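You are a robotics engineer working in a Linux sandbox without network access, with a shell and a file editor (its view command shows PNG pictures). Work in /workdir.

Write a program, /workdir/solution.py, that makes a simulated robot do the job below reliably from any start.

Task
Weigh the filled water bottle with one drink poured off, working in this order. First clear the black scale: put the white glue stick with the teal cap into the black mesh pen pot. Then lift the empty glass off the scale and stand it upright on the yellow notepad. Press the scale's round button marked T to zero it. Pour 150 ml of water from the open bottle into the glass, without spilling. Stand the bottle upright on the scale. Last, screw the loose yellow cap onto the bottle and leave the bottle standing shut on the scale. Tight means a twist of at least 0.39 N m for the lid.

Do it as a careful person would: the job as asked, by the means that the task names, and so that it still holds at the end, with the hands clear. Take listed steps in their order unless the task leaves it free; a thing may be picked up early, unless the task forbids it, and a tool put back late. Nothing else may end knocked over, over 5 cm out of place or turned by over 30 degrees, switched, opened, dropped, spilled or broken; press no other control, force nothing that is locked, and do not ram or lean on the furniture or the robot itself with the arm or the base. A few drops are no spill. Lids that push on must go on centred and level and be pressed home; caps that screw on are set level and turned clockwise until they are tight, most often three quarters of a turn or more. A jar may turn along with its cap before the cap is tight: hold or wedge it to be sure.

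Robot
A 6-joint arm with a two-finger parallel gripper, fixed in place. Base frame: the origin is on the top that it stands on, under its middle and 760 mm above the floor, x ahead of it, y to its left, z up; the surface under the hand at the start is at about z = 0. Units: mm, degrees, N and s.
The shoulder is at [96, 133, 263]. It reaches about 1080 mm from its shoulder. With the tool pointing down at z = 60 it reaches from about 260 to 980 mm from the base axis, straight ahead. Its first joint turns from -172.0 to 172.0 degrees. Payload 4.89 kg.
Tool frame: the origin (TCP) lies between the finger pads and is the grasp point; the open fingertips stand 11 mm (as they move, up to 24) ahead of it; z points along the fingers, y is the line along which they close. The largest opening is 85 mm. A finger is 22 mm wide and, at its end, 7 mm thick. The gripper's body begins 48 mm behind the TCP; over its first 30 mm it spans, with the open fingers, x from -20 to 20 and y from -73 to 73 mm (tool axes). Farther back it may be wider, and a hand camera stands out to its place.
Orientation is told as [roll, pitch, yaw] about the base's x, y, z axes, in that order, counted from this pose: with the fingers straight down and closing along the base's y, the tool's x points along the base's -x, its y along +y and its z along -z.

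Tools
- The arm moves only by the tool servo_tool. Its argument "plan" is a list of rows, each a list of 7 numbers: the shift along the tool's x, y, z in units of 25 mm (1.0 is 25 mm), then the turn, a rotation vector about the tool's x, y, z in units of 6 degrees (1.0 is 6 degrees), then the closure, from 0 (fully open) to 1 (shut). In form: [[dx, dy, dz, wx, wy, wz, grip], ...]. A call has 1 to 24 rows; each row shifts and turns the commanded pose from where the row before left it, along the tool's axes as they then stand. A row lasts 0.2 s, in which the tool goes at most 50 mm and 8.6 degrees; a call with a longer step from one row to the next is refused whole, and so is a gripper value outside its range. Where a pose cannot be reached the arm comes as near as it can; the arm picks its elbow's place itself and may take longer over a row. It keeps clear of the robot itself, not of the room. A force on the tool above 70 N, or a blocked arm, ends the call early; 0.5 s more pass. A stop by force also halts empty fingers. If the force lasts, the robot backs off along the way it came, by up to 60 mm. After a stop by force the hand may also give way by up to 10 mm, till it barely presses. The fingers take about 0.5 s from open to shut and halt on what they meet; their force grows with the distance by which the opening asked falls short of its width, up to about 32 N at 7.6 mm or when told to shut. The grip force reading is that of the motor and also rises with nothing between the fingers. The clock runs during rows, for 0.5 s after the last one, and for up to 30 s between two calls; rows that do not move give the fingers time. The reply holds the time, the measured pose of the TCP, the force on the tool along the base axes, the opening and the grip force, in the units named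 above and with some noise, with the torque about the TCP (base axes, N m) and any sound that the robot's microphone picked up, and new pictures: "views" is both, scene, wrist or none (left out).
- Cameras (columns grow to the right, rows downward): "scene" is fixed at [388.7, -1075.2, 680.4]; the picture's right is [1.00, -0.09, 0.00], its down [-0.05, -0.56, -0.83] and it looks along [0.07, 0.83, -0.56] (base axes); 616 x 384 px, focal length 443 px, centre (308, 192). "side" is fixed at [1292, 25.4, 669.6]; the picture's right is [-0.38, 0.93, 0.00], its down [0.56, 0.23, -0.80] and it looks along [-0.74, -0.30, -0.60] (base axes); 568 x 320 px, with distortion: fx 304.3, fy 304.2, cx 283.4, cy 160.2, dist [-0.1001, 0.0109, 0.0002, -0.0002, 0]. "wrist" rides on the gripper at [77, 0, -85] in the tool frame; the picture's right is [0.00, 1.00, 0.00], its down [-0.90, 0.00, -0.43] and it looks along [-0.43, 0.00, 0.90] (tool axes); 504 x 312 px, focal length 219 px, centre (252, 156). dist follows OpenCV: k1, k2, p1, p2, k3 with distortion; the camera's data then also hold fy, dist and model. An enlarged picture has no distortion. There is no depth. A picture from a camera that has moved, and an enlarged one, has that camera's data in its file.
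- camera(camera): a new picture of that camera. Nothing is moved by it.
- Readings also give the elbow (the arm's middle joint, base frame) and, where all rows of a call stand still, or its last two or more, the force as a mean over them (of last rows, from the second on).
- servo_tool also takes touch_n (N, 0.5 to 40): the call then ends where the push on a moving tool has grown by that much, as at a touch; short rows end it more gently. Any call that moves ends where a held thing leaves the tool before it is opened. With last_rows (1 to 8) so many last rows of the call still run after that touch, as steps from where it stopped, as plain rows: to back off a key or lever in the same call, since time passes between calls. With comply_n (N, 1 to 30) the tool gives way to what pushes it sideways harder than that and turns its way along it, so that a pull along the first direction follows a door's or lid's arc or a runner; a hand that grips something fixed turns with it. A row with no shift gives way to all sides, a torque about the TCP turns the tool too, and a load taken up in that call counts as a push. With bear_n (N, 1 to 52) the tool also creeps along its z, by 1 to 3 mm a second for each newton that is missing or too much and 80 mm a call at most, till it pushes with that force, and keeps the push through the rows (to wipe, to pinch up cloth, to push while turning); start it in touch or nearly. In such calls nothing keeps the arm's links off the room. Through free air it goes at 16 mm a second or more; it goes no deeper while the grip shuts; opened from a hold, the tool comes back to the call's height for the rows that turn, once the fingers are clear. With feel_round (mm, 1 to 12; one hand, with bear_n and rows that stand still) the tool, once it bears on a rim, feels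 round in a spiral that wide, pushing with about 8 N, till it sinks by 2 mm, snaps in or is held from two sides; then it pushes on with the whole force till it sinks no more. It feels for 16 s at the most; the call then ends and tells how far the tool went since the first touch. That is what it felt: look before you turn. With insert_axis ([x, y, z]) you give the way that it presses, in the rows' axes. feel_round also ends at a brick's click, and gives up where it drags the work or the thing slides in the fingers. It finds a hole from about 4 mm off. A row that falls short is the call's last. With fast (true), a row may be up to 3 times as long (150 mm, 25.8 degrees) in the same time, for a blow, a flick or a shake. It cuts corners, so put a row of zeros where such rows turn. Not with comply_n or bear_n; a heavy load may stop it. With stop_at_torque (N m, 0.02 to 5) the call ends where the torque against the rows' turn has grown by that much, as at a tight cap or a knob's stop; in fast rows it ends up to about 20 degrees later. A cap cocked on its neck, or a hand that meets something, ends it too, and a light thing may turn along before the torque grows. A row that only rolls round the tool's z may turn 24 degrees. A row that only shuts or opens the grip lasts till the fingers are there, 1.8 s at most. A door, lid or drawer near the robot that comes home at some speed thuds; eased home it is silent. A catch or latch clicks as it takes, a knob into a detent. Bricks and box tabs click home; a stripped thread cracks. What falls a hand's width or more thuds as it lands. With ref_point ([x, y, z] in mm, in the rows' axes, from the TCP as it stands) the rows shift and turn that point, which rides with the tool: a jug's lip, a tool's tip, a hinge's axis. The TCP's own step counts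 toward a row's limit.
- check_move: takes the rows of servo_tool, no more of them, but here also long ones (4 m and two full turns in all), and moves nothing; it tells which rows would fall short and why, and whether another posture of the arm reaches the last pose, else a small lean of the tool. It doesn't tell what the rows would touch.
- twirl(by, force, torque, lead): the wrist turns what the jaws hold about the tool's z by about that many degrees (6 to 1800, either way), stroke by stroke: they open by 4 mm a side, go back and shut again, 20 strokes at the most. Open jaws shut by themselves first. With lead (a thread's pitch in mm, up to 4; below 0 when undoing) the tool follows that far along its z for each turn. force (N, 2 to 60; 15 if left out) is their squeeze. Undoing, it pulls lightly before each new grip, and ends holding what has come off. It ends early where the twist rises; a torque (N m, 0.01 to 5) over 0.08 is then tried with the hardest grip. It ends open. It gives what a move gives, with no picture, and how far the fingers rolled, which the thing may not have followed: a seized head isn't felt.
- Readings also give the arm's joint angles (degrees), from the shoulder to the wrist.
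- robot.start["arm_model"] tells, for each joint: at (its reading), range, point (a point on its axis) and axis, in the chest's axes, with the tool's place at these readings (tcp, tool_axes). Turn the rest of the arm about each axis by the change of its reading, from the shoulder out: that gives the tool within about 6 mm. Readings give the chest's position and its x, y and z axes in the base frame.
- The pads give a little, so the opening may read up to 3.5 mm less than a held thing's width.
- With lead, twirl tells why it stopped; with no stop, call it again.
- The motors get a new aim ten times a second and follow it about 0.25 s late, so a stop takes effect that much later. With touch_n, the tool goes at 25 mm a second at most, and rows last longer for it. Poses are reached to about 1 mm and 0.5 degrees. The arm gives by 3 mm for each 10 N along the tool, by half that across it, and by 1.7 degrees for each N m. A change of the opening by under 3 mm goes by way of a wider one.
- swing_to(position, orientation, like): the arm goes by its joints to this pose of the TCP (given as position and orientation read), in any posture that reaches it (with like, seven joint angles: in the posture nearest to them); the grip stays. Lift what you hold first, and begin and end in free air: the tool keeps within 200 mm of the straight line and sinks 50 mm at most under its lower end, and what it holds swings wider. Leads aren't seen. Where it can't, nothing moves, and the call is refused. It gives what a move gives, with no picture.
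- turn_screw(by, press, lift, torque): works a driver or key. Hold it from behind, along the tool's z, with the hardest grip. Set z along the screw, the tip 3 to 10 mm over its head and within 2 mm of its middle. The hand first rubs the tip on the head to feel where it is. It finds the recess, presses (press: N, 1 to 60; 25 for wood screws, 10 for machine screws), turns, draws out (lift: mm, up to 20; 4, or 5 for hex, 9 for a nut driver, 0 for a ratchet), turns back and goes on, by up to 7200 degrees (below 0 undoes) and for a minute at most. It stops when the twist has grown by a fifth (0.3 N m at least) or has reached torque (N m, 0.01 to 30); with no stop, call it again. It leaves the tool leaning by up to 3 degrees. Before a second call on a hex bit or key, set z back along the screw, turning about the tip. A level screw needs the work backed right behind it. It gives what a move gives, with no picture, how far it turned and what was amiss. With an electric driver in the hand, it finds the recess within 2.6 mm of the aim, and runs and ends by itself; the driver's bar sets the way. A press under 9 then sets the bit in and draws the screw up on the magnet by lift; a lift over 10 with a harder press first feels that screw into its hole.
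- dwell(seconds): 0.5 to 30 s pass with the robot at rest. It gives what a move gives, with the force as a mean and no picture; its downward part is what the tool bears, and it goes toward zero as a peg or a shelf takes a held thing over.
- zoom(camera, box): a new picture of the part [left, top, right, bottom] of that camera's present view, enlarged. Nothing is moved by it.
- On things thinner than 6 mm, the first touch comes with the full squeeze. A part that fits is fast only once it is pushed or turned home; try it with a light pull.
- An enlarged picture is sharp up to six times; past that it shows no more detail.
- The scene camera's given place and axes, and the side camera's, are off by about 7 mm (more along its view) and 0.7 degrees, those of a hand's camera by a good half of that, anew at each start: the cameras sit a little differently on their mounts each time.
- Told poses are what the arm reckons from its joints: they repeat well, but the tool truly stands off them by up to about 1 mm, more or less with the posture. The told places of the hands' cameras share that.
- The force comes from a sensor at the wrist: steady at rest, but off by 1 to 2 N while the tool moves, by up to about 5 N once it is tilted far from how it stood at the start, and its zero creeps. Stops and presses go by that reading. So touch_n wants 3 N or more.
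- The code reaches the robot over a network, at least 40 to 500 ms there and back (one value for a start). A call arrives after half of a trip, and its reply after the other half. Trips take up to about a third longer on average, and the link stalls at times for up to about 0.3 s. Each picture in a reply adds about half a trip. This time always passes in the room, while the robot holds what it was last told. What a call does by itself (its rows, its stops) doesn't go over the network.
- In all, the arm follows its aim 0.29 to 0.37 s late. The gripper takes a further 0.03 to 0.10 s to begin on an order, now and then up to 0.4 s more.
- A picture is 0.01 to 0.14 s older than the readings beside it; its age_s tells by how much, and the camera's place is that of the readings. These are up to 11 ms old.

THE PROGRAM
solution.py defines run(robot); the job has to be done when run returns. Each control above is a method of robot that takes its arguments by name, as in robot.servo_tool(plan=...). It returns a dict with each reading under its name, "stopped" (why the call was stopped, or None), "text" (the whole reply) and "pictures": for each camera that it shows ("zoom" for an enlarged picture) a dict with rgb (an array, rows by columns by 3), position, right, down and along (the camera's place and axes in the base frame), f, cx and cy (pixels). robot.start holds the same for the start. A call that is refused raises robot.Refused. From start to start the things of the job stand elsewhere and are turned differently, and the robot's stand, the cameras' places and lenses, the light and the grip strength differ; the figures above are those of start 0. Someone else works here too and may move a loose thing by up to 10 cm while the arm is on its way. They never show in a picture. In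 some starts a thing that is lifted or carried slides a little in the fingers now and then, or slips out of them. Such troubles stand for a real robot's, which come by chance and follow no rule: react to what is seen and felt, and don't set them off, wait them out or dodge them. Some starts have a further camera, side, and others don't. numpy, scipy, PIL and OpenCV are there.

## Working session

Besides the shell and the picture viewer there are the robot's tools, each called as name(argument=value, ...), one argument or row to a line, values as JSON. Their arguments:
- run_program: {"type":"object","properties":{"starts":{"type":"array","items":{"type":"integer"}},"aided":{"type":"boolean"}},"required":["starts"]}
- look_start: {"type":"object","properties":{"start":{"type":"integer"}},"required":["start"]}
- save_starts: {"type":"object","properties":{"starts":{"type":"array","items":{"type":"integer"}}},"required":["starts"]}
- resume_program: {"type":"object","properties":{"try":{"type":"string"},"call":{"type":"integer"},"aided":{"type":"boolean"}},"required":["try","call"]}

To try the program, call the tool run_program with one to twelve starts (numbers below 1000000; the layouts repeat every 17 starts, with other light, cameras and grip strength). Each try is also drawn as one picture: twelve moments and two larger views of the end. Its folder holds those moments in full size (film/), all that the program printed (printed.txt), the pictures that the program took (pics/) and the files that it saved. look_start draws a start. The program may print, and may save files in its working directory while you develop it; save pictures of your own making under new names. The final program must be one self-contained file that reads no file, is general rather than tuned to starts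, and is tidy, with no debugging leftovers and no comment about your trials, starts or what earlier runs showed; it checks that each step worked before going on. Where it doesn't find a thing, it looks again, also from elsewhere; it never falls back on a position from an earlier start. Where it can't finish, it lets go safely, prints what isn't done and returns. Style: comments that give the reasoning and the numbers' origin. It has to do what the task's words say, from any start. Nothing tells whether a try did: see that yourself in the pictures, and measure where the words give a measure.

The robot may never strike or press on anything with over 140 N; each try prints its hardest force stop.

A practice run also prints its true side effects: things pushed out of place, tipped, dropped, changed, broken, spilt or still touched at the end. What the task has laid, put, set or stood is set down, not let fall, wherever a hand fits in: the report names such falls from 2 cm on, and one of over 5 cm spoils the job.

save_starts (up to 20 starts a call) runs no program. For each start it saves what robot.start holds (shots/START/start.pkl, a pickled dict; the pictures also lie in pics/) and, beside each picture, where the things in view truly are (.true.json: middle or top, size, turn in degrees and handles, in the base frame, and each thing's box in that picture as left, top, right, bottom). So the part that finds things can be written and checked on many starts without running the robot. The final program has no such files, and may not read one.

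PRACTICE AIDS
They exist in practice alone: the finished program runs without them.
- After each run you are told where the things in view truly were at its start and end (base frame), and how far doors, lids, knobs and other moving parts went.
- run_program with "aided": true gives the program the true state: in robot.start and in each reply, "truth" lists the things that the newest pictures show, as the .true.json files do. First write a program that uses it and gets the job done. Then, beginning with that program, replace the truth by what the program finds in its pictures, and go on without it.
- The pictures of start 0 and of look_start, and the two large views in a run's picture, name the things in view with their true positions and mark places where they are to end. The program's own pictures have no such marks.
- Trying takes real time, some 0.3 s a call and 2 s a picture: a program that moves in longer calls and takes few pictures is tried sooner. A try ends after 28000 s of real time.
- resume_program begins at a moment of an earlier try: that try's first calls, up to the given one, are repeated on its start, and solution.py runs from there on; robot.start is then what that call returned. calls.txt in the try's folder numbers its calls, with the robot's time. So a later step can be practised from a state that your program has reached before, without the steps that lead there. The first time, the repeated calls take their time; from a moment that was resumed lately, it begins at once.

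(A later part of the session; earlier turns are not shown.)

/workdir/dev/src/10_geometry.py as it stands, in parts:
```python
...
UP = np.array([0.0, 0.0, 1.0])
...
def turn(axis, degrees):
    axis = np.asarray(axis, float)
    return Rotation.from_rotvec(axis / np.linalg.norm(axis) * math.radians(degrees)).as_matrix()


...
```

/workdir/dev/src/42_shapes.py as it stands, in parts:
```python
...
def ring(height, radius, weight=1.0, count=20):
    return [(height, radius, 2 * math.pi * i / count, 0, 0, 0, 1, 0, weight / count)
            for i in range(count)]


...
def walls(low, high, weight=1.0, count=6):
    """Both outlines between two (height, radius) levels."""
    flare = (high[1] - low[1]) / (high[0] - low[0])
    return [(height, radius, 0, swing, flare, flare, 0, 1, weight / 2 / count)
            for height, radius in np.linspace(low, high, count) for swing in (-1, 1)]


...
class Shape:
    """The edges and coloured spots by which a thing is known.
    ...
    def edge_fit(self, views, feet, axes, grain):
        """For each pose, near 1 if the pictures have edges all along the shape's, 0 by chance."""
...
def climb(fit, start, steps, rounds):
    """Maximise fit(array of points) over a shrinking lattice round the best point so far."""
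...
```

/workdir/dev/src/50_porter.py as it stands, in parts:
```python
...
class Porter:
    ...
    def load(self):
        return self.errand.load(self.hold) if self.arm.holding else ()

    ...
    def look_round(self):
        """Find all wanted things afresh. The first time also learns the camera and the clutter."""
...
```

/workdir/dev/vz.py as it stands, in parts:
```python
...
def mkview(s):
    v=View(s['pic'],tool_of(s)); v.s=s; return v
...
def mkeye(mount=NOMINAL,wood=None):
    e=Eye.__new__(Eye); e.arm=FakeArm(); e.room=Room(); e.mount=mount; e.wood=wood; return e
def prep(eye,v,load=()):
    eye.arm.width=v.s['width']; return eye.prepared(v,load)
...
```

```bash
cd /workdir/dev; cat src/20_kin.py src/30_arm.py src/40_views.py; cat hooks.py inj.py cfg_.py t23.py
```

```text
# --------------------------------------------------------------------------
# The arm's kinematics and shape. Lengths are those of robot.start["arm_model"].
# Joints: base, shoulder, elbow, wrist 1, wrist 2, wrist 3, in degrees as read.
# --------------------------------------------------------------------------

SHOULDER = np.array([60.0, 0.0, 263.0])  # where the first two axes cross
UPPER_ARM, FOREARM, WRIST_SIDE, WRIST_LINK, HAND = 425.0, 392.0, 134.0, 100.0, 242.0
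# The model's ranges, a few degrees short of each end, and short of the stretched elbow.
JOINT_LOW = np.array([-165.0, -90.0, 10.0, -60.0, -165.0, -171.0])
JOINT_HIGH = np.array([165.0, 107.0, 158.0, 268.0, 165.0, 171.0])
WRIST_LOCK = 0.25  # sine of wrist 2 below which wrists 1 and 3 line up and would spin


def arm_frames(joints):
    """Points and directions of the links for an array of joint sets."""
    q1, q2, q3, q4, q5, q6 = np.radians(np.atleast_2d(joints)).T[:, :, None]
    out = np.hstack([np.cos(q1), np.sin(q1), 0 * q1])
    left = np.cross(UP, out)

    def in_plane(angle):
        return out * np.sin(angle) + UP * np.cos(angle)

    elbow = SHOULDER + UPPER_ARM * in_plane(q2)
    wrist1 = elbow + FOREARM * in_plane(q2 + q3)
    link = in_plane(q2 + q3 - q4 + np.pi / 2)
    z = in_plane(q2 + q3 - q4 + np.pi) * np.sin(q5) + left * np.cos(q5)
    x = -link * np.cos(q6) - np.cross(z, link) * np.sin(q6)
    tcp = wrist1 + WRIST_SIDE * left + WRIST_LINK * link + HAND * z
    return dict(left=left, elbow=elbow, wrist1=wrist1, link=link, tcp=tcp,
                axes=np.stack([x, np.cross(z, x), z], axis=2))


def solve_joints(path, flipped):
    """Joint sets (elbow up) along a path, or None if the arm cannot follow it smoothly.

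    With the wrist as at the start the arm reaches farthest with the fingers down. Flipped,
    wrist 1 is above the hand, so the hand can lie level close to the desk.
    """
    tcp, axes = np.reshape(path[0], (-1, 3)), np.reshape(path[1], (-1, 3, 3))
    x, z = axes[:, :, 0], axes[:, :, 2]
    centre = tcp - HAND * z - SHOULDER
    radius = np.hypot(centre[:, 0], centre[:, 1])
    if radius.min() < WRIST_SIDE + 40:
        return None
    q1 = np.arctan2(centre[:, 1], centre[:, 0]) - np.arcsin(WRIST_SIDE / radius)
    out = np.stack([np.cos(q1), np.sin(q1), 0 * q1], axis=1)
    sign = -1.0 if flipped else 1.0
    q5 = sign * np.arccos(np.clip(np.sum(z * np.cross(UP, out), axis=1), -1, 1))
    pitch = np.arctan2(-sign * z[:, 2], sign * np.sum(z * out, axis=1))
    link = out * np.sin(pitch)[:, None] + UP * np.cos(pitch)[:, None]
    wrist1 = centre - WRIST_LINK * link
    ahead, high = np.sum(wrist1 * out, axis=1), wrist1[:, 2]
    bend = (ahead ** 2 + high ** 2 - UPPER_ARM ** 2 - FOREARM ** 2) / (2 * UPPER_ARM * FOREARM)
    if np.abs(bend).max() > 1 or np.abs(np.sin(q5)).min() < WRIST_LOCK:
        return None
    q3 = np.arccos(bend)
    q2 = np.arctan2(ahead, high) - np.arctan2(FOREARM * np.sin(q3), UPPER_ARM + FOREARM * bend)
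    q6 = np.arctan2(-np.sum(x * np.cross(z, link), axis=1), -np.sum(x * link, axis=1))
    joints = np.degrees(np.stack([q1, q2, q3, q2 + q3 + np.pi / 2 - pitch, q5, q6], axis=1))
    joints[:, 3] = (joints[:, 3] + 76) % 360 - 76  # the gap in its range lies at -76
    jumps = len(joints) > 1 and np.abs(np.diff(joints, axis=0)).max() > 25
    return None if jumps or (joints < JOINT_LOW).any() or (joints > JOINT_HIGH).any() else joints


def fingertip(opening):
    """How far the tips stand ahead of the TCP: they swing on 57 mm links, from 11 to 24 mm."""
    return math.sqrt(57.0 ** 2 - (opening / 2 - 6) ** 2) - 33.3


# Where each part begins in the row of balls that arm_balls gives.
AT_ELBOW, AT_WRIST_1, AT_WRIST_2, AT_CAMERA, AT_GRIPPER, AT_FINGERS = 4, 14, 18, 25, 27, 32
# Parts that can meet, and the gap between their balls at which the robot stops for itself. The
# camera may come nearer, since its ball and the wrist's are both some 15 mm too large.
OWN_PARTS = [(np.s_[:AT_ELBOW], np.s_[AT_WRIST_2:], 15),
             (np.s_[AT_ELBOW:AT_WRIST_1], np.s_[AT_GRIPPER:], 12),
             (np.s_[AT_WRIST_1:AT_WRIST_2], np.s_[AT_GRIPPER:], 5),
             (np.s_[AT_ELBOW:AT_WRIST_2], np.s_[AT_CAMERA:AT_GRIPPER], -33)]


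def hand_balls(opening):
    """Balls (x, y, z, radius; tool axes) round the last link, the camera and the gripper."""
    tip, half = fingertip(opening), opening / 2
    balls = [(0, 0, z, 43) for z in (-268, -236, -204, -172)]
    balls += [(83, 0, -95, 21), (55, 0, -108, 13), (0, 0, -140, 43), (0, 0, -108, 43),
              (0, 0, -70, 25), (-42, 0, -100, 20), (-42, 0, -122, 20)]
    for side in (-1, 1):
        balls += [(5, side * (half + 3), tip - 6, 7), (-5, side * (half + 3), tip - 6, 7),
                  (0, side * (half + 5), tip - 20, 12), (0, side * (half + 8), tip - 38, 15),
                  (0, side * (half / 2 + 31), tip - 60, 20), (0, side * 50, -72, 24)]
    return np.array(balls, float)


def arm_balls(joints, carried):
    """Centres (set, ball, 3) and radii of the arm's links and of balls that ride on the tool."""
    f = arm_frames(joints)
    side = f["wrist1"] + WRIST_SIDE * f["left"]
    links = [(SHOULDER + (f["elbow"] - SHOULDER) * s + 138 * f["left"], radius)
             for s, radius in ((0, 72), (0.25, 64), (0.5, 64), (0.75, 64))]
    links += [(f["elbow"] + s * f["left"], 72) for s in (0, 70, 140)]
    links += [(f["elbow"] + (f["wrist1"] - f["elbow"]) * s, 54) for s in np.arange(1, 8) / 8]
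    links += [(f["elbow"] + (f["wrist1"] - f["elbow"]) * 1.04, 58)]
    links += [(f["wrist1"] + s * f["left"], 52) for s in (-20, 30, 80)]
    links += [(side + s * f["link"], 50) for s in (-20, 20, 60)]
    riding = f["tcp"][:, None] + np.einsum("nij,mj->nmi", f["axes"], carried[:, :3])
    return (np.concatenate([np.stack([c for c, _ in links], axis=1), riding], axis=1),
            np.concatenate([[r for _, r in links], carried[:, 3]]))


def own_gap(centres, radii):
    """How far the arm is from stopping for itself, for each set of balls."""
    return np.min([(np.linalg.norm(centres[:, a, None] - centres[:, None, b], axis=-1)
                    - radii[a, None] - radii[b]).min(axis=(1, 2)) - stop
                   for a, b, stop in OWN_PARTS], axis=0)


# --------------------------------------------------------------------------
# Moving the arm
# --------------------------------------------------------------------------

OPEN = 85.5  # the opening that a closure of 0 stands for


class Dropped(Trouble):
    """The thing in the fingers has left them."""


class Arm:
    """The robot's controls in terms of poses and paths in the base frame."""

    def __init__(self, robot):
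        self.robot = robot
        self.reading = robot.start
        self.grip = max(0.0, 1 - self.width / OPEN)  # the closure last asked for
        self.holding = False

    @property
    def pose(self):
        spin = Rotation.from_euler("xyz", self.reading["orientation"], degrees=True)
        return np.array(self.reading["position"], float), spin.as_matrix() @ FINGERS_DOWN

    @property
    def joints(self):
        return np.delete(self.reading["joint angles"], 2)  # the third entry is a dummy

    @property
    def flipped(self):
        return self.joints[4] < 0

    @property
    def width(self):
        return self.reading["width"]

    def call(self, control, **arguments):
        try:
            self.reading = {**self.reading, **getattr(self.robot, control)(**arguments)}
        except self.robot.Refused as reason:
            raise Trouble(f"the robot refused {control}: {reason}") from None
        stopped = self.reading["stopped"]
        empty = self.width < max(OPEN * (1 - self.grip) + 1.2, 8)  # closed as far as was asked
        if self.holding and (empty or "held thing left" in (stopped or "")):
            self.holding = False
            raise Dropped("what was held has left the fingers")
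        if "out of reach" in self.reading["text"]:
            raise Trouble("the arm cannot get where it was sent")
        return stopped

    def rows(self, poses):
        """servo_tool rows that lead from the present pose through the given ones."""
        plan, (position, axes) = [], self.pose
        for next_position, next_axes in zip(*poses):
            spin = Rotation.from_matrix(axes.T @ next_axes).as_rotvec(degrees=True)
            plan.append([*(axes.T @ (next_position - position) / 25), *(spin / 6), self.grip])
            position, axes = next_position, next_axes
        return np.array(plan).tolist()

    def follow(self, path, speed=200.0, spin=36.0, **options):
        """Run along a path at up to `speed` mm/s and `spin` degrees/s; returns why it stopped.

        Each call eases in and out, so that carried things do not swing or slosh.
        """
        positions, axes = path
        turns = Rotation.from_matrix(axes[:-1].transpose(0, 2, 1) @ axes[1:]).as_rotvec()
        cost = np.maximum(np.linalg.norm(np.diff(positions, axis=0), axis=1) / speed,
                          np.degrees(np.linalg.norm(turns, axis=1)) / spin) / 0.2 + 1e-6
        rows_needed = np.concatenate([[0], np.cumsum(cost)])
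        calls = math.ceil(rows_needed[-1] / 20)
        length = rows_needed[-1] / calls
        count = math.ceil(length) + 3
        pace = np.minimum(np.minimum(np.arange(count), np.arange(count)[::-1]) + 1, 4)
        for part in range(calls):
            marks = (part + np.cumsum(pace) / pace.sum()) * length
            where = np.interp(marks, rows_needed, np.arange(len(positions)))
            index = np.minimum(where.astype(int), len(turns) - 1)
            share = (where - index)[:, None]
            stopped = self.call("servo_tool", plan=self.rows((
                positions[index] + share * (positions[index + 1] - positions[index]),
                axes[index] @ Rotation.from_rotvec(share * turns[index]).as_matrix())), **options)
            if stopped:
                return stopped
        return None

    def move(self, pose, **options):
        return self.follow(straight(self.pose, pose), **options)

    def set_opening(self, opening):
        self.grip = float(np.clip(1 - opening / OPEN, 0, 1))
        self.call("servo_tool", plan=[[0, 0, 0, 0, 0, 0, self.grip]])
        return self.width

    def force(self):
        self.call("dwell", seconds=0.5)
        return np.array(self.reading["mean force"])

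    def nudge(self, shift, spin, rest=0):
        """Shift and turn the commanded pose, which under load is not the measured one."""
        axes = self.pose[1]
        row = [*(axes.T @ shift / 50), *(axes.T @ spin / 12), self.grip]
        return self.call("servo_tool", plan=[row] * 2 + [[0] * 6 + [self.grip]] * rest)

    def swing(self, pose, joints):
        angles = Rotation.from_matrix(pose[1] @ FINGERS_DOWN).as_euler("xyz", degrees=True)
        return self.call("swing_to", position=pose[0].tolist(), orientation=angles.tolist(),
                         like=np.insert(joints, 2, 0.0).tolist())


# --------------------------------------------------------------------------
# Pictures. All come from the wrist camera, which can be brought close to things.
# --------------------------------------------------------------------------

def log_colours(rgb):
    """Lightness, yellowness and greenness as logarithms, so that shade shifts only the first.

    Greenness is counted from the line between wood and grey, along which glare moves a colour.
    """
    red, green, blue = np.log(rgb + 8).transpose(2, 0, 1)
    yellow = (red + green) / 2 - blue
    return np.dstack([(red + green + blue) / 3, yellow, green - red + 0.36 * yellow])


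# Colours as boxes (lowest, highest) of log_colours, counted from the desk's wood, which takes out
# the light's strength and cast. Plain grey then lies at a yellowness of -0.7.
COLOURS = {"black": ((-9, -9, -9), (-0.5, -0.35, 0.15)),
           "dark": ((-9, -9, -9), (-0.55, 9, 9)),
           "teal": ((-9, -9, 0.25), (9, -0.75, 9)),
           "pale yellow": ((-0.15, -0.5, 0.06), (9, -0.05, 0.26)),
           "yellow": ((-9, 0.0, 0.08), (9, 9, 9))}
COLOUR_SOFTNESS = np.array([0.3, 0.2, 0.06])
FAINT_EDGE = 0.025  # an edge's strength that the cameras' grain and the wood's figure also reach


def blurred(image, pixels):
    return cv2.GaussianBlur(image, (0, 0), pixels)


def sample(image, places):
    """The image's values at an array (rows, columns, 2) of pixel places; zero outside it."""
    return cv2.remap(image, places.astype(np.float32), None, cv2.INTER_LINEAR)


def finger_parts(opening):
    """Corners (tool axes) of the blocks that enclose each finger's pad and the links behind it."""
    tip, half = fingertip(opening), opening / 2
    pad = list(itertools.product((-12, 12), (half - 1, half + 13), (tip + 1, tip - 38)))
    links = [(x, y, z) for x in (-20, 20) for y, z in
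             ((half - 3, tip - 40), (half + 18, tip - 36), (half / 2 + 56, tip - 60), (0, -62))]
    return [np.multiply(part, (1, side, 1)) for part in (pad, links) for side in (-1, 1)]


class View:
    """A picture with the pose of the tool that took it, prepared for matching shapes."""

    def __init__(self, picture, tool):
        self.rgb, self.tool = picture["rgb"], tool
        self.f, self.middle = picture["f"], np.array([picture["cx"], picture["cy"]]) - 0.5
        self.colours = log_colours(blurred(np.float32(self.rgb), 0.7))
        self.free = np.ones(self.rgb.shape[:2], np.float32)  # 0 where hand or load hide the room
        self.position = self.axes = self.wood = None
        self.maps = {}

    def mount(self, pose):
        """Place the camera, given its pose in the tool frame."""
        self.position, self.axes = self.tool[0] + self.tool[1] @ pose[0], self.tool[1] @ pose[1]

    def hide(self, parts):
        """Blank what lies behind blocks that ride on the tool, each given by its corners."""
        for part in parts:
            corners = self.project(self.tool[0] + part @ self.tool[1].T).astype(np.int32)
            cv2.fillConvexPoly(self.free, cv2.convexHull(corners), 0.0)

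    def project(self, points):
        """Pixel places of points; those behind the camera land far outside the picture."""
        local = (points - self.position) @ self.axes
        depth = local[..., 2:]
        places = self.middle + self.f * local[..., :2] / np.maximum(depth, 5)
        return np.where(depth > 5, places, -9000)

    def edges(self, blur):
        """Per pixel the edge's direction as a doubled angle, of length near 1 where it is clear.

        Doubling makes dark-to-light edges, light-to-dark edges and thin lines all count alike.
        The strength levels off, so that a faint rim weighs nearly as much as a bright glint.
        """
        if blur not in self.maps:
            smooth = blurred(self.colours * np.float32([1, 0.8, 1.2]), 0.6 * blur)
            down, right = np.gradient(smooth * blur, axis=(0, 1))
            cos, sin, energy = [blurred(part.sum(axis=2), 0.7 * blur) for part in (
                right ** 2 - down ** 2, 2 * right * down, right ** 2 + down ** 2)]
            scale = self.free / (0.5 * energy + blurred(energy, 2.5 * blur) + FAINT_EDGE ** 2)
            self.maps[blur] = np.dstack([cos * scale, sin * scale, self.free])
        return self.maps[blur]

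    def likeness(self, colour):
        """Per pixel, from 0 to 1, how well it fits one of COLOURS."""
        if colour not in self.maps:
            low, high = COLOURS[colour]
            inside = np.minimum(self.colours - self.wood - low, high - (self.colours - self.wood))
            fits = np.clip(0.5 + inside / COLOUR_SOFTNESS, 0, 1).min(axis=2)
            self.maps[colour] = np.dstack([fits * self.free, self.free]).astype(np.float32)
        return self.maps[colour]




# ======================= development hooks (not part of the final program) =======================
import pickle as _pickle, sys as _sys, time as _time, traceback as _tb
_logf = open('log.txt', 'w')
TRUTH, SHOTS, _count, _JOB = {}, [], [0], [None]
_NAMES = dict(stick='glue stick', pot='empty pen pot', glass='tumbler', pad='small notepad', bottle='water bottle', cap='lid', scale='kitchen scale')
def NOTE(*a):
    print('#', *[np.round(x, 1).tolist() if isinstance(x, np.ndarray) else round(x, 2) if isinstance(x, float) else x for x in a], file=_logf, flush=True)
def _truth(r):
    job = _JOB[0]
    for t in r.get('truth') or []:
        old = TRUTH.get(t['name'])
        held = job is not None and job.arm.holding and _NAMES.get(job.errand.name) == t['name']
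        if held:
            if r.get('pictures') and 'zoom' not in r['pictures']: NOTE('  held', t['name'], job.arm.pose[1].T @ (np.array(t['centre']) - job.arm.pose[0]), 'tilt', t.get('tilt'))
        elif old and 'centre' in t and (np.abs(np.array(old['centre']) - t['centre']).max() > 2.5 or abs(old.get('tilt', 0) - t.get('tilt', 0)) > 2):
            NOTE('  moved', t['name'], old['centre'], '->', t['centre'], 'tilt', t.get('tilt'), 'yaw', t.get('yaw'))
        TRUTH[t['name']] = t
_SKIP = ('time_s','position','orientation','ft_force','moment','width','grip_force','joint angles','elbow','chest position','chest axes','mean force',"joints allow a turn about the tool's z of", 'hardest press of base, trunk or arm so far', 'stops so far')
def _log(control, args, r):
    _count[0] += 1
    if control in ('camera', 'zoom'):
        pic = dict(r['pictures'].get('zoom') or r['pictures'][args['camera']]); pic['rgb'] = None
        f, names = _sys._getframe(), []
        while f: names.append(f.f_code.co_name); f = f.f_back
        tag = '.'.join(n for n in names[::-1] if n not in ('<module>', 'run', '_run', 'attempt', 'shoot', 'call', '_log', 'moved', 'w', '<listcomp>', 'main') and (hasattr(Job, n) or hasattr(Eye, n) or n.startswith('dev')))
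        _truth(r)
        job = _JOB[0]
        SHOTS.append(dict(call=_count[0], pic=pic, pose=job.arm.pose, exact=True, width=job.arm.width, tag=tag, cam=args['camera'], zoom=control == 'zoom', truth=dict(TRUTH), seen=[t['name'] for t in r.get('truth') or []], mount=job.eye.mount, wood=job.eye.wood, hold=job.hold and tuple(job.hold), holding=job.arm.holding, errand=job.errand and job.errand.name, feet=dict(job.room.feet), turns=dict(job.room.turns), tilts=dict(job.room.tilts)))
        print(_count[0], 'picture', control, tag, file=_logf, flush=True)
        return
    extra = [l[:170] for l in r['text'].split('\n') if l.split(':')[0] not in _SKIP]
    j = lambda v: ','.join('%g' % x for x in v) if v is not None else ''
    print(_count[0], r.get('time_s'), {'servo_tool': 'sv', 'dwell': 'dw'}.get(control, control), ' '.join('%s=%s' % kv for kv in args.items() if kv[0] not in ('plan', 'position', 'orientation', 'like', 'ref_point', 'insert_axis')), len(args.get('plan', [])) or '', 'p', j(r.get('position')), 'o', j(r.get('orientation')), 'F', j(r.get('mean force', r.get('ft_force'))), 'M', j(r.get('moment')), 'w', r.get('width'), r.get('grip_force'), *(['|'] + extra if extra else []), file=_logf, flush=True)
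    _truth(r)
class _Spy:
    def __init__(self, robot): self.robot, self.start, self.Refused = robot, robot.start, robot.Refused
    def __getattr__(self, control):
        def w(**args):
            r = getattr(self.robot, control)(**args)
            _log(control, args, r)
            return r
        return w
def _true_foot(name):
    t = TRUTH.get(_NAMES[name])
    if name == 'scale' and 'kitchen scale pan' in TRUTH: return np.array(TRUTH['kitchen scale pan']['top']) - [0, 18, 18]
    if not t: return None
    foot = at_height(t['centre'], t['foot_top_z'][0])
    return foot - 10.5 * heading(t['yaw'] + 90) if name == 'pad' else foot
def _after(owner, name, report):
    inner = owner[name] if isinstance(owner, dict) else getattr(owner, name)
    def w(*a, **k):
        out = inner(*a, **k); report(out, *a, **k); return out
    owner.__setitem__(name, w) if isinstance(owner, dict) else setattr(owner, name, w)
def _noted(out, eye, name, seen):
    true = _true_foot(name)
    NOTE('saw', name, seen.foot, 'belief', float(seen.belief), *(['tilt', seen.tilt, 'turn', seen.turn] if seen.tilt else []), *([] if true is None else ['err', seen.foot - true]))
_after(Eye, 'note', _noted)
_after(Eye, 'find', lambda out, eye, name, views, around=None, reach=0: out.belief < 1 and NOTE('weak', name, len(views), out.foot, float(out.belief)))
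_after(Eye, 'bottle_in_hand', lambda out, *a: NOTE('in hand', float(out.depth), float(out.lean)))
_after(Eye, 'water_in_glass', lambda out, *a: NOTE('water', float(out)))
_after(Eye, 'stick_in_pot', lambda out, *a: NOTE('teal', out))
_after(Eye, 'level', lambda out, eye, *a: NOTE('mount', eye.mount[0], Rotation.from_matrix(eye.mount[1]).as_euler('xyz', degrees=True)))
_after(Porter, 'feel_down', lambda out, *a, **k: NOTE('touch', float(out)))
_after(globals(), 'plan_errand', lambda out, room, errand, *a: NOTE('plan', errand.name, *([tuple(out[1])[:7], [v.key for v in out[2]], out[2][-1].rest] if out else ['none'])))
_after(globals(), 'clutter_points', lambda out, *a: (NOTE('clutter', len(out)), np.save('clutter.npy', out)))
def _attempt(self, step, inner=Job.attempt):
    NOTE('STEP', step.__name__, 'cpu', _time.process_time(), 'MB', __import__('resource').getrusage(0).ru_maxrss // 1024); return inner(self, step)
Job.attempt = _attempt
def _trouble(self, *a): Exception.__init__(self, *a); NOTE('TROUBLE', type(self).__name__, *a)
Trouble.__init__ = _trouble
def _free(self, inner=Porter.free_hand):
    inner(self)
    self.arm.robot.camera(camera='scene')
Porter.free_hand = _free
def _init(self, robot, inner=Job.__init__):
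    _JOB[0] = None; inner(self, robot); _JOB[0] = self
Job.__init__ = _init
def dev_end(spy):
    spy.dwell(seconds=3)
    ref = spy.camera(camera='scene')['pictures']['scene']
    d = _JOB[0].room.on_scale(DISPLAY, 18) - ref['position']; z = d @ ref['along']
    c = np.array([ref['cx'] + ref['f'] * (d @ ref['right']) / z, ref['cy'] + ref['f'] * (d @ ref['down']) / z])
    c = np.clip(c, (41, 26), np.array(ref['rgb'].shape[1::-1]) - (41, 26))
    spy.zoom(camera='scene', box=[float(v) for v in (c[0] - 40, c[1] - 25, c[0] + 40, c[1] + 25)])
    NOTE('END', {k: (TRUTH[v].get('centre'), TRUTH[v].get('tilt')) for k, v in _NAMES.items() if v in TRUTH})
_run = run
def run(robot):
    spy = _Spy(robot); _truth(robot.start)
    try:
        _run(spy)
        dev_end(spy)
    except Exception:
        NOTE('CRASH', _tb.format_exc()); raise
    finally:
        _pickle.dump(SHOTS, open('shots.pkl', 'wb'))
# injected drops, for practising the recoveries
import random as _random
_PLAN, _rng = {}, _random.Random()
def _travel(self, pose, flipped=False, inner=Porter.travel):
    arm = self.arm
    if not _PLAN:
        _rng.seed(round(self.eye.mount[0][0] * 1e6) + round(float(arm.robot.start['pictures']['scene']['position'][0]) * 100) + _SEED)
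        _PLAN.update(_DROPS)
    if arm.holding and _PLAN.get(self.errand.name, 0) > 0 and self.errand in (STICK, GLASS, CAP):
        name = self.errand.name; _PLAN[name] -= 1
        gap, path = best_route(self.room, arm.pose, pose, flipped, arm.width, self.load, (name,))
        k = int(len(path[0]) * _rng.uniform(0.3, 0.95))
        self.drive((path[0][:k], path[1][:k]), speed=150, spin=25)
        if name != 'glass':
            arm.move((arm.pose[0], turn(heading(_rng.uniform(0, 360)), _rng.uniform(5, 20)) @ arm.pose[1]))
        else:
            for _ in range(40):
                to = (arm.pose[0] - 25 * UP, turn(heading(_rng.uniform(0, 360)), _rng.uniform(35, 50)) @ arm.pose[1])
                if self.room.clearance(straight(arm.pose, to), False, 85, self.load, (name,)).min() > 10:
                    arm.move(to); break
        NOTE('INJECT', name, arm.pose[0])
        arm.robot.servo_tool(plan=[[0, 0, 0, 0, 0, 0, max(0, 1 - (arm.width + 14) / 85.5)]])
        arm.robot.dwell(seconds=1)
        arm.set_opening(0) if name == 'glass' else arm.robot.servo_tool(plan=[[0, 0, 0, 0, 0, 0, arm.grip]]); arm.force()
    inner(self, pose, flipped)
Porter.travel = _travel
_SEED, _DROPS = 2, dict(glass=1, stick=1)
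exec(open('vz.py').read())
S=load('030_start0','.*look_round.*')
S=[s for s in S if 73<s['call']<100]; s=S[-1]
eye=mkeye(s['mount'],s['wood']); eye.room.feet=dict(s['feet']); eye.room.turns=dict(s['turns']); eye.room.upset={'glass'}; eye.room.turns['glass']=None
V=[prep(eye,mkview(x)) for x in S]; print(len(V))
seen=eye.find('glass',V,np.array([848,-260,0]),150); print(seen)
for i,v in enumerate(V): print(i,round(eye.find('glass',[v],seen.foot,3).belief,2),end='; ')
ax=turn(UP,seen.turn)@turn([0,1,0],90); foot=seen.foot+37.5*UP-46*ax[:,2]
ims=[]
for v in (V[0],V[2],V[-1],V[-2]):
    c=v.project(seen.foot+37*UP); im=draw(v,FALLEN['glass'][90],foot,ax,3); raw=cv2.resize(v.rgb,None,fx=3,fy=3,interpolation=cv2.INTER_CUBIC)
    for I in (raw,im): ims.append(cv2.getRectSubPix(I,(330,260),(float(c[0]*3),float(c[1]*3))))
montage(ims,4)
```

```bash
cd /workdir/dev; cp -r src src_old7; cat vz.py offl.py | head -120; cat t24.py; cat ed.py; ls ../runs | tail -20
```

```text
# offline harness: loads the sources into one namespace
from data import *
import glob as _g
def NOTE(*a): pass
def LOG(*a): pass
for _f in sorted(_g.glob('/workdir/dev/src/*.py')): exec(compile(open(_f).read(),_f,'exec'))
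NOMINAL=(np.array([77,0,-84.1]),np.array([[0,1,0],[-.9029,0,-.4299],[-.4299,0,.9029]]).T)
def refmount(run):
    x=REF[run]; return NOMINAL[0]+NOMINAL[1]@x[:3], NOMINAL[1]@Ro.from_rotvec(x[3:6],degrees=True).as_matrix()
def tool_of(s):
    if 'exact' in s: return s['pose']
    p=s['pic']; R=np.array([p['right'],p['down'],p['along']],float).T
    U,_,V=np.linalg.svd(R@NOMINAL[1].T); return s['pose'][0],U@V
def mkview(s):
    v=View(s['pic'],tool_of(s)); v.s=s; return v
class FakeArm: width=85.2
def mkeye(mount=NOMINAL,wood=None):
    e=Eye.__new__(Eye); e.arm=FakeArm(); e.room=Room(); e.mount=mount; e.wood=wood; return e
def prep(eye,v,load=()):
    eye.arm.width=v.s['width']; return eye.prepared(v,load)
def mountvec(m): return np.r_[NOMINAL[1].T@(m[0]-NOMINAL[0]),Ro.from_matrix(NOMINAL[1].T@m[1]).as_rotvec(degrees=True)]
I3=np.eye(3)[None]
def draw(v,shape,foot,axes=None,k=1,img=None,col=(255,0,0),colours=True):
    if img is None: img=cv2.resize(v.rgb,None,fx=k,fy=k,interpolation=cv2.INTER_CUBIC) if k!=1 else v.rgb.copy()
    ax=I3 if axes is None else axes[None]
    p,w,wt=shape.place(shape.edges,v,np.array([foot],float),ax)
    for u in v.project(p)[0]: cv2.circle(img,tuple(((u+.5)*k).astype(int).tolist()),1,col,-1)
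    if colours:
      for name,marks in shape.colours.items():
        p,w,wt=shape.place(marks,v,np.array([foot],float),ax)
        for u,x in zip(v.project(p)[0],wt[0]): cv2.circle(img,tuple(((u+.5)*k).astype(int).tolist()),1,(0,255,0) if x>0 else (0,0,255),-1)
    return img
def tpos(s,name):
    f=tfoot(s,name)
    if name=='pad': f=f-10.5*heading(s['truth'][NAMES['pad']]['yaw']+90)
    return f
import json,time,glob,pickle
exec(''.join(open(f).read() for f in sorted(glob.glob('/workdir/dev/%s/[1234]*.py'%__import__('os').environ.get('SRC','src')))))
_pe=plan_errand
def plan_errand(room,errand,holds,first=0,start=None):
    stages=errand.stages[first:]; out=_pe(room,errand,holds,first,start)
    if out is None: raise Trouble('no way')
    _,hold,visits=out
    gaps=[round(visit_clearance(room,errand,s,hold,v)) for s,v in zip(stages,visits)]
    legs=[best_route(room,pose_of(a.outward,-1),pose_of(b.inward,0),hold.flipped,errand.width,errand.load(hold),(errand.name,)) for a,b in zip(visits,visits[1:])]
    print('   #',errand.name,tuple(hold)[:3],int(hold.camera_on_top),int(hold.flipped),hold.end,[v.key for v in visits],gaps,[(round(g),round(p[0][:,2].max())) for g,p in legs])
    return hold,visits
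def truth(s):
    return {t['name']:np.array(t.get('centre',t.get('top')),float) for c in ('scene','side','wrist') for t in json.load(open(f'/workdir/shots/{s}/pics/000_{c}.true.json'))['things']}
def true_clutter(off):
    lamp=np.array([942,-25,346])+off
    pts=[lamp+np.array([r*math.cos(a),r*math.sin(a),h]) for a in np.arange(0,6.3,.2) for r,h in ((80,-40),(80,0),(60,40),(40,100))]
    for (x,y,r,top) in [(465,-120,25,70),(460,-190,25,70),(1162,-73,45,290)]:
        pts+=[off+[x+r*math.cos(a),y+r*math.sin(a),z] for a in np.arange(0,6.3,.5) for z in np.linspace(20,top,8)]
    return cKDTree(pts)
import pickle,glob,collections
for d in sorted(glob.glob('../runs/0*')):
    try: S=pickle.load(open(d+'/shots.pkl','rb'))
    except Exception: continue
    c=collections.Counter((tuple(s['truth']['tumbler']['centre']),s['truth']['tumbler'].get('tilt'),s['truth']['tumbler'].get('yaw')) for s in S if isinstance(s,dict) and 'truth' in s and 'tumbler' in s['truth'] and (s['truth']['tumbler'].get('tilt') or 0)>60 and not s.get('holding'))
    if c: print(d,dict(c))
print(S[-1]['truth']['tumbler'])
def sub(f,a,b,n=1):
    f='/workdir/dev/'+f; s=open(f).read(); assert s.count(a)>=1,(f,a); assert n==0 or s.count(a)==n,(f,a,s.count(a)); open(f,'w').write(s.replace(a,b))
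def between(f,a,b,new):
    f='/workdir/dev/'+f; s=open(f).read(); i=s.index(a); j=s.index(b,i) if b else len(s); open(f,'w').write(s[:i]+new+s[j:])
025_start30
025_start6
025_start9
026_start101
026_start103
026_start105
026_start107
026_start110
026_start9
027_start110
027_start112
027_start114
027_start127
028_start10
029_start10
030_start0
030_start112
030_start15
030_start16
030_start2
```

```bash
cd /workdir/dev; time python3 t23.py
```

```text
11
Sighting(foot=array([ 879.662, -363.928,    0.   ]), turn=np.float64(180.54), tilt=90, belief=np.float64(0.9371733046662922))
0 0.61; 1 0.72; 2 0.87; 3 0.93; 4 1.06; 5 0.88; 6 0.53; 7 1.03; 8 0.92; 9 0.84; 10 0.62; 
real	0m12.231s
user	0m12.092s
sys	0m0.569s
```

View /workdir/v/m.png

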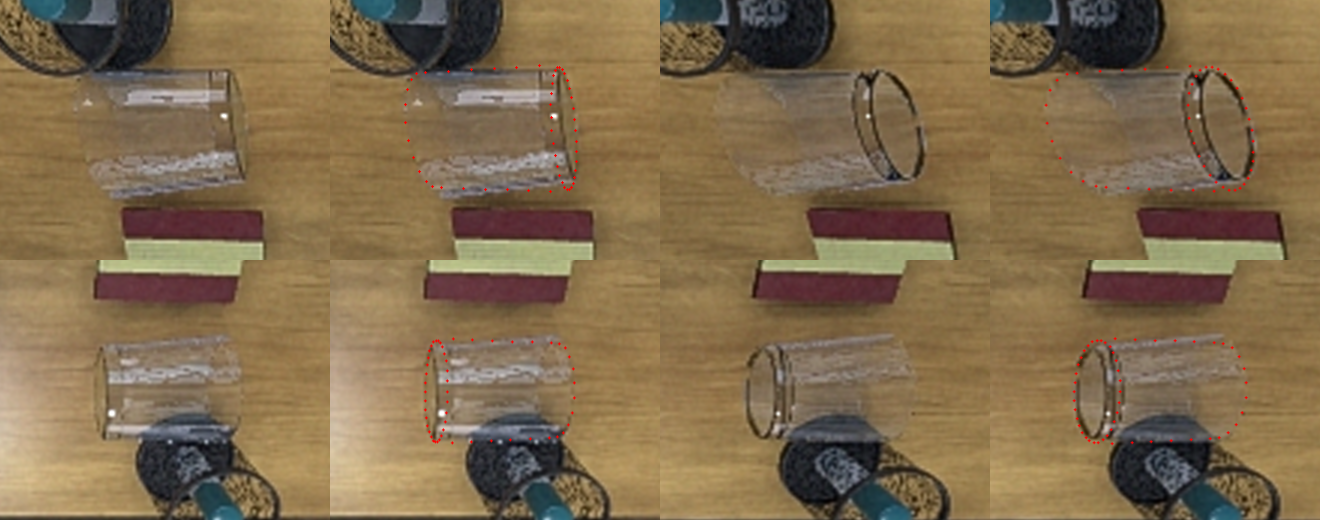

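```bash
cd /workdir/dev; cat data.py | head -40; grep -n "TROUBLE\|moved\|STEP\|held" ../runs/030_start0/log.txt | head -40; sed -n 55,80p ../runs/030_start0/log.txt | cut -c1-220
```

```text
import pickle,glob,os,re,cv2,numpy as np
NAMES = dict(stick='glue stick', pot='empty pen pot', glass='tumbler', pad='small notepad', bottle='water bottle', cap='lid', scale='kitchen scale')
def load(run, tags=None):
    d=run if '/' in run else '/workdir/runs/'+run
    S=pickle.load(open(d+'/shots.pkl','rb'))
    F=sorted(glob.glob(d+'/pics/*.png'),key=lambda f:int(os.path.basename(f).split('_')[0]))
    F=[f for f in F if not os.path.basename(f).startswith('000_')]
    assert len(F)==len(S),(len(F),len(S))
    out=[]
    for s,f in zip(S,F):
        s['file']=f
        if tags is None or re.fullmatch(tags,s['tag']):
            s['pic']['rgb']=cv2.imread(f)[:,:,::-1].copy(); out.append(s)
    return out
def montage(imgs,cols,path='/workdir/v/m.png',scale=1,labels=None):
    imgs=[np.dstack([i]*3) if i.ndim==2 else i for i in imgs]
    imgs=[cv2.resize(np.clip(i,0,255).astype(np.uint8),None,fx=scale,fy=scale,interpolation=cv2.INTER_AREA if scale<1 else cv2.INTER_CUBIC) if scale!=1 else np.clip(i,0,255).astype(np.uint8) for i in imgs]
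    h=max(i.shape[0] for i in imgs); w=max(i.shape[1] for i in imgs)
    M=np.zeros((h*((len(imgs)+cols-1)//cols),w*cols,3),np.uint8)
    for k,i in enumerate(imgs):
        y,x=k//cols*h,k%cols*w; M[y:y+i.shape[0],x:x+i.shape[1]]=i
        if labels: cv2.putText(M,str(labels[k]),(x+2,y+12),cv2.FONT_HERSHEY_SIMPLEX,.42,(255,0,255),1,cv2.LINE_AA)
    cv2.imwrite(path,M[:,:,::-1])
from scipy.spatial.transform import Rotation as Ro
RUNS=['013_start0','012_start1']+['013_start%d'%i for i in range(2,9)]
REF=pickle.load(open('/workdir/dev/refcal.pkl','rb')) if os.path.exists('/workdir/dev/refcal.pkl') else {}
def truecam(run,p):
    x=REF[run]; R=np.array([p['right'],p['down'],p['along']],float).T
    return np.array(p['position'])+R@x[:3], R@Ro.from_rotvec(x[3:6],degrees=True).as_matrix()
def tfoot(s,name):
    t=s['truth'][NAMES[name]]; return np.array([t['centre'][0],t['centre'][1],t['foot_top_z'][0]],float)
np.set_printoptions(linewidth=200,suppress=True)
_tf=tfoot
def tfoot(s,name):
    if name=='scale' and 'kitchen scale pan' in s['truth']: return np.array(s['truth']['kitchen scale pan']['top'])-[0,18,18]
    return _tf(s,name)
1:# STEP stow_stick cpu 0.42 MB 85
66:#   held glue stick [10.8, 0.8, 48.9] tilt 1
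78:# STEP move_glass cpu 43.97 MB 317
93:69 121.7 sv  13 p 848,-259.9,154.6 o 0.2,0.4,-23.9 F 0.1,0.6,-0.1 M -0.1,0,-0.01 w 0.0 25.7 | stopped in row 12: the held thing left the tool; the commanded pose is now the measured one
94:# TROUBLE Dropped what was held has left the fingers
130:# TROUBLE Trouble there is no clear way to handle the glass
164:# TROUBLE Trouble there is no clear way to handle the glass
198:# TROUBLE Trouble there is no clear way to handle the glass
232:# TROUBLE Trouble there is no clear way to handle the glass
266:# TROUBLE Trouble there is no clear way to handle the glass
300:# TROUBLE Trouble there is no clear way to handle the glass
334:# TROUBLE Trouble there is no clear way to handle the glass
368:# TROUBLE Trouble there is no clear way to handle the glass
402:# TROUBLE Trouble there is no clear way to handle the glass
# saw stick [607.7, -277.8, 18.0] belief 1.94 err [-0.3, -0.8, 0.0]
41 78.1 sv  6 p 597.3,-268.7,154.6 o -0.3,-15.1,-40 F 0.2,-0.8,0.5 M 0.15,0.05,0.01 w 52.1 0.1
42 picture camera stow_stick.take.grasp.check
43 picture zoom stow_stick.take.grasp.check.enlarged
# saw stick [608.0, -277.8, 18.0] belief 1.88 err [0.0, -0.8, 0.0]
44 80.1 sv  4 p 598.1,-270.1,151.9 o 0.2,-14.8,-40.1 F 0.5,-0.8,0.8 M 0.13,0.1,0.02 w 52.1 0.1
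45 82.9 sv touch_n=5 11 p 606,-275.8,116.3 o 0.1,-14.8,-40.1 F 0.1,-1.1,0.4 M 0.18,0.04,0.02 w 52.1 0.0
46 84.5 sv  1 p 606,-276,116.6 o -0.1,-15.1,-40 F 0.46,-1.03,2.37 M 0.12,0.08,-0.01 w 24.9 31.7
47 86.0 sv  1 p 605.9,-275.9,116.6 o -0.1,-15.1,-40 F 0.25,-0.94,3.15 M 0.15,0.07,-0.01 w 24.9 6.0
48 88.1 sv  7 p 605.9,-275.9,150.5 o -0.1,-15.1,-40 F -0.1,-0.9,-0.2 M 0.15,0,0 w 24.9 5.5
49 92.3 sv  18 p 885,-420.9,234 o 0.1,-14.5,-29.7 F 0.4,-0.6,0.1 M 0.1,0.08,-0.01 w 24.9 5.8
#   held glue stick [10.8, 0.8, 48.9] tilt 1
50 picture camera stow_stick.arrive.check
51 picture zoom stow_stick.arrive.check.enlarged
# saw pot [917.0, -439.7, 0.0] belief 1.61 err [1.0, -0.7, 0.0]
52 95.8 sv  12 p 914.3,-438.7,132 o -0.2,-15.1,-30.2 F 0.8,-1.3,0.2 M 0.2,0.13,0.01 w 24.9 5.2
53 98.2 sv touch_n=3.5 9 p 914.6,-438,110.5 o 0.3,-14.9,-29.8 F 0.5,-1,0.4 M 0.15,0.09,0 w 24.9 5.2
54 100.7 sv touch_n=3.5 14 p 915.1,-437.8,102.7 o -0.2,-15,-30.2 F 0.2,-0.6,1.1 M 0.15,0.09,0.01 w 24.9 5.2 | stopped in row 10: the force on the tool changed by as much as was asked; the commanded pose now lies on the r
# touch 0.59
55 101.8 sv  1 p 915,-437.8,102.6 o -0.2,-15,-30.2 F 0.55,-1,0.72 M 0.18,0.09,0.02 w 35.9 0.1
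56 104.2 sv  9 p 913.9,-438.3,172.9 o 0,-15.5,-29.8 F 0.6,-0.8,0.3 M 0.11,0.11,-0.01 w 35.9 0.0
57 picture camera stow_stick
# teal True
# STEP move_glass cpu 43.97 MB 317
# plan glass (0, 14.0, 0, 0.0, False, False, 0) [-40, -20] None
58 105.8 sv  1 p 913.8,-438.5,172.5 o 0.4,-15.3,-29.9 F 0.49,-0.78,0.37 M 0.11,0.09,0 w 85.1 0.1
```

```bash
cd /workdir/dev; cat > t25.py <<'E'
exec(open('vz.py').read())
S=load('030_start0','.*look_round.*')
S=[s for s in S if 73<s['call']<170]; s=S[-1]
print(s['truth']['tumbler'])
eye=mkeye(s['mount'],s['wood']); eye.room.feet=dict(s['feet']); eye.room.turns=dict(s['turns']); eye.room.upset={'glass'}; eye.room.turns['glass']=None
V=[prep(eye,mkview(x)) for x in S[:11]]
def pose(p,slope=-2.7):
    ax=turn(UP,p[2])@turn([0,1,0],90+slope); return np.array([p[0],p[1],37.5])-46*ax[:,2],ax
M=Shape(ring(1,35,1,24)+ring(14.4,34,0.7,24)+walls((6,36),(88,39.3),1,8),grain=1.2,enough=1)
def fit(P,M=M,g=1.2):
    F=[pose(p) for p in P]; return M.edge_fit(V,np.array([f[0] for f in F]),np.array([f[1] for f in F]),g)
p,b=climb(fit,np.array([876,-363,0.]),np.array([3,3,5.]),6); print(p,b)
# map of ring fits
f,ax=pose(p)
print('h\\r',*['%5d'%r for r in range(26,42)])
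for h in list(range(-4,22,2))+list(range(84,98,2)):
    print('%3d'%h,*['%5.2f'%Shape(ring(h,r,1,32)).edge_fit(V,f[None],ax[None],1.2)[0] for r in range(26,42)])
print('walls')
for h in range(6,96,12):
    print('%3d'%h,*['%5.2f'%Shape(walls((h-4,r-.2),(h+4,r+.2),1,4)).edge_fit(V,f[None],ax[None],1.2)[0] for r in range(26,42)])
E
python3 t25.py
```

```text
{'name': 'tumbler', 'centre': [876.0, -363.0, 37.0], 'size': [80.0, 78.0, 92.0], 'yaw': -86.0, 'tilt': 87, 'foot_top_z': [-14.0, 89.0]}
[ 873.49248 -363.66528    2.8112 ] 0.4241641728205405
h\r    26    27    28    29    30    31    32    33    34    35    36    37    38    39    40    41
 -4  0.15  0.16  0.16  0.15  0.14  0.12  0.11  0.10  0.09  0.10  0.11  0.12  0.13  0.13  0.12  0.11
 -2  0.18  0.20  0.22  0.24  0.25  0.26  0.26  0.25  0.25  0.24  0.23  0.21  0.18  0.16  0.13  0.10
  0  0.22  0.24  0.27  0.30  0.34  0.37  0.40  0.42  0.42  0.39  0.34  0.28  0.22  0.17  0.14  0.12
  2  0.28  0.30  0.33  0.35  0.38  0.41  0.44  0.46  0.47  0.44  0.40  0.34  0.29  0.24  0.19  0.16
  4  0.30  0.34  0.38  0.40  0.40  0.40  0.39  0.39  0.39  0.38  0.37  0.36  0.33  0.30  0.26  0.23
  6  0.26  0.30  0.34  0.37  0.39  0.38  0.35  0.31  0.28  0.28  0.29  0.31  0.32  0.31  0.29  0.26
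  8  0.18  0.20  0.22  0.25  0.27  0.28  0.29  0.29  0.29  0.29  0.30  0.30  0.30  0.29  0.27  0.25
 10  0.12  0.12  0.12  0.12  0.14  0.17  0.21  0.26  0.31  0.34  0.35  0.35  0.33  0.30  0.27  0.24
 12  0.08  0.07  0.06  0.07  0.08  0.11  0.15  0.21  0.27  0.32  0.34  0.33  0.31  0.28  0.25  0.22
 14  0.06  0.05  0.06  0.07  0.08  0.11  0.14  0.18  0.21  0.23  0.23  0.23  0.21  0.20  0.18  0.17
 16  0.06  0.07  0.08  0.09  0.10  0.11  0.12  0.13  0.12  0.11  0.10  0.10  0.10  0.10  0.10  0.09
 18  0.09  0.10  0.10  0.10  0.09  0.07  0.05  0.04  0.03  0.02  0.03  0.03  0.03  0.03  0.03  0.03
 20  0.11  0.10  0.08  0.05  0.02 -0.00 -0.02 -0.02 -0.02 -0.01  0.01  0.01  0.02  0.01  0.00 -0.00
 84  0.00 -0.01 -0.01 -0.02 -0.02 -0.03 -0.03 -0.03 -0.03 -0.02 -0.01 -0.00  0.01  0.02  0.03  0.03
 86  0.02  0.02  0.02  0.02  0.01  0.01 -0.00 -0.01 -0.01 -0.01 -0.00  0.00  0.01  0.02  0.03  0.04
 88  0.03  0.04  0.04  0.04  0.05  0.04  0.03  0.03  0.02  0.01  0.02  0.02  0.03  0.05  0.06  0.07
 90  0.03  0.04  0.05  0.05  0.06  0.06  0.06  0.06  0.06  0.06  0.06  0.07  0.08  0.10  0.11  0.13
 92  0.01  0.02  0.03  0.04  0.06  0.07  0.08  0.10  0.11  0.12  0.13  0.14  0.16  0.18  0.19  0.19
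 94 -0.00  0.01  0.02  0.03  0.05  0.07  0.09  0.12  0.15  0.18  0.21  0.23  0.25  0.25  0.24  0.21
 96 -0.00  0.01  0.02  0.03  0.05  0.08  0.11  0.15  0.19  0.22  0.25  0.27  0.27  0.25  0.22  0.19
walls
  6 -0.10 -0.11 -0.12 -0.12 -0.11 -0.10 -0.07 -0.02  0.06  0.15  0.23  0.28  0.28  0.24  0.19  0.14
 18  0.07  0.06  0.03  0.01  0.01  0.03  0.10  0.21  0.31  0.39  0.44  0.45  0.41  0.35  0.27  0.18
 30  0.08  0.08  0.10  0.10  0.13  0.18  0.22  0.29  0.37  0.45  0.52  0.56  0.55  0.50  0.41  0.29
 42  0.23  0.23  0.23  0.23  0.25  0.30  0.35  0.41  0.47  0.53  0.60  0.65  0.67  0.64  0.56  0.45
 54  0.27  0.27  0.26  0.27  0.28  0.31  0.34  0.38  0.44  0.51  0.59  0.67  0.73  0.73  0.67  0.57
 66  0.28  0.28  0.26  0.25  0.24  0.25  0.27  0.31  0.36  0.44  0.54  0.65  0.74  0.77  0.75  0.65
 78  0.13  0.14  0.15  0.16  0.18  0.20  0.23  0.27  0.31  0.36  0.44  0.53  0.62  0.67  0.68  0.61
 90  0.13  0.14  0.15  0.17  0.21  0.24  0.27  0.30  0.33  0.36  0.42  0.47  0.51  0.53  0.51  0.48
```

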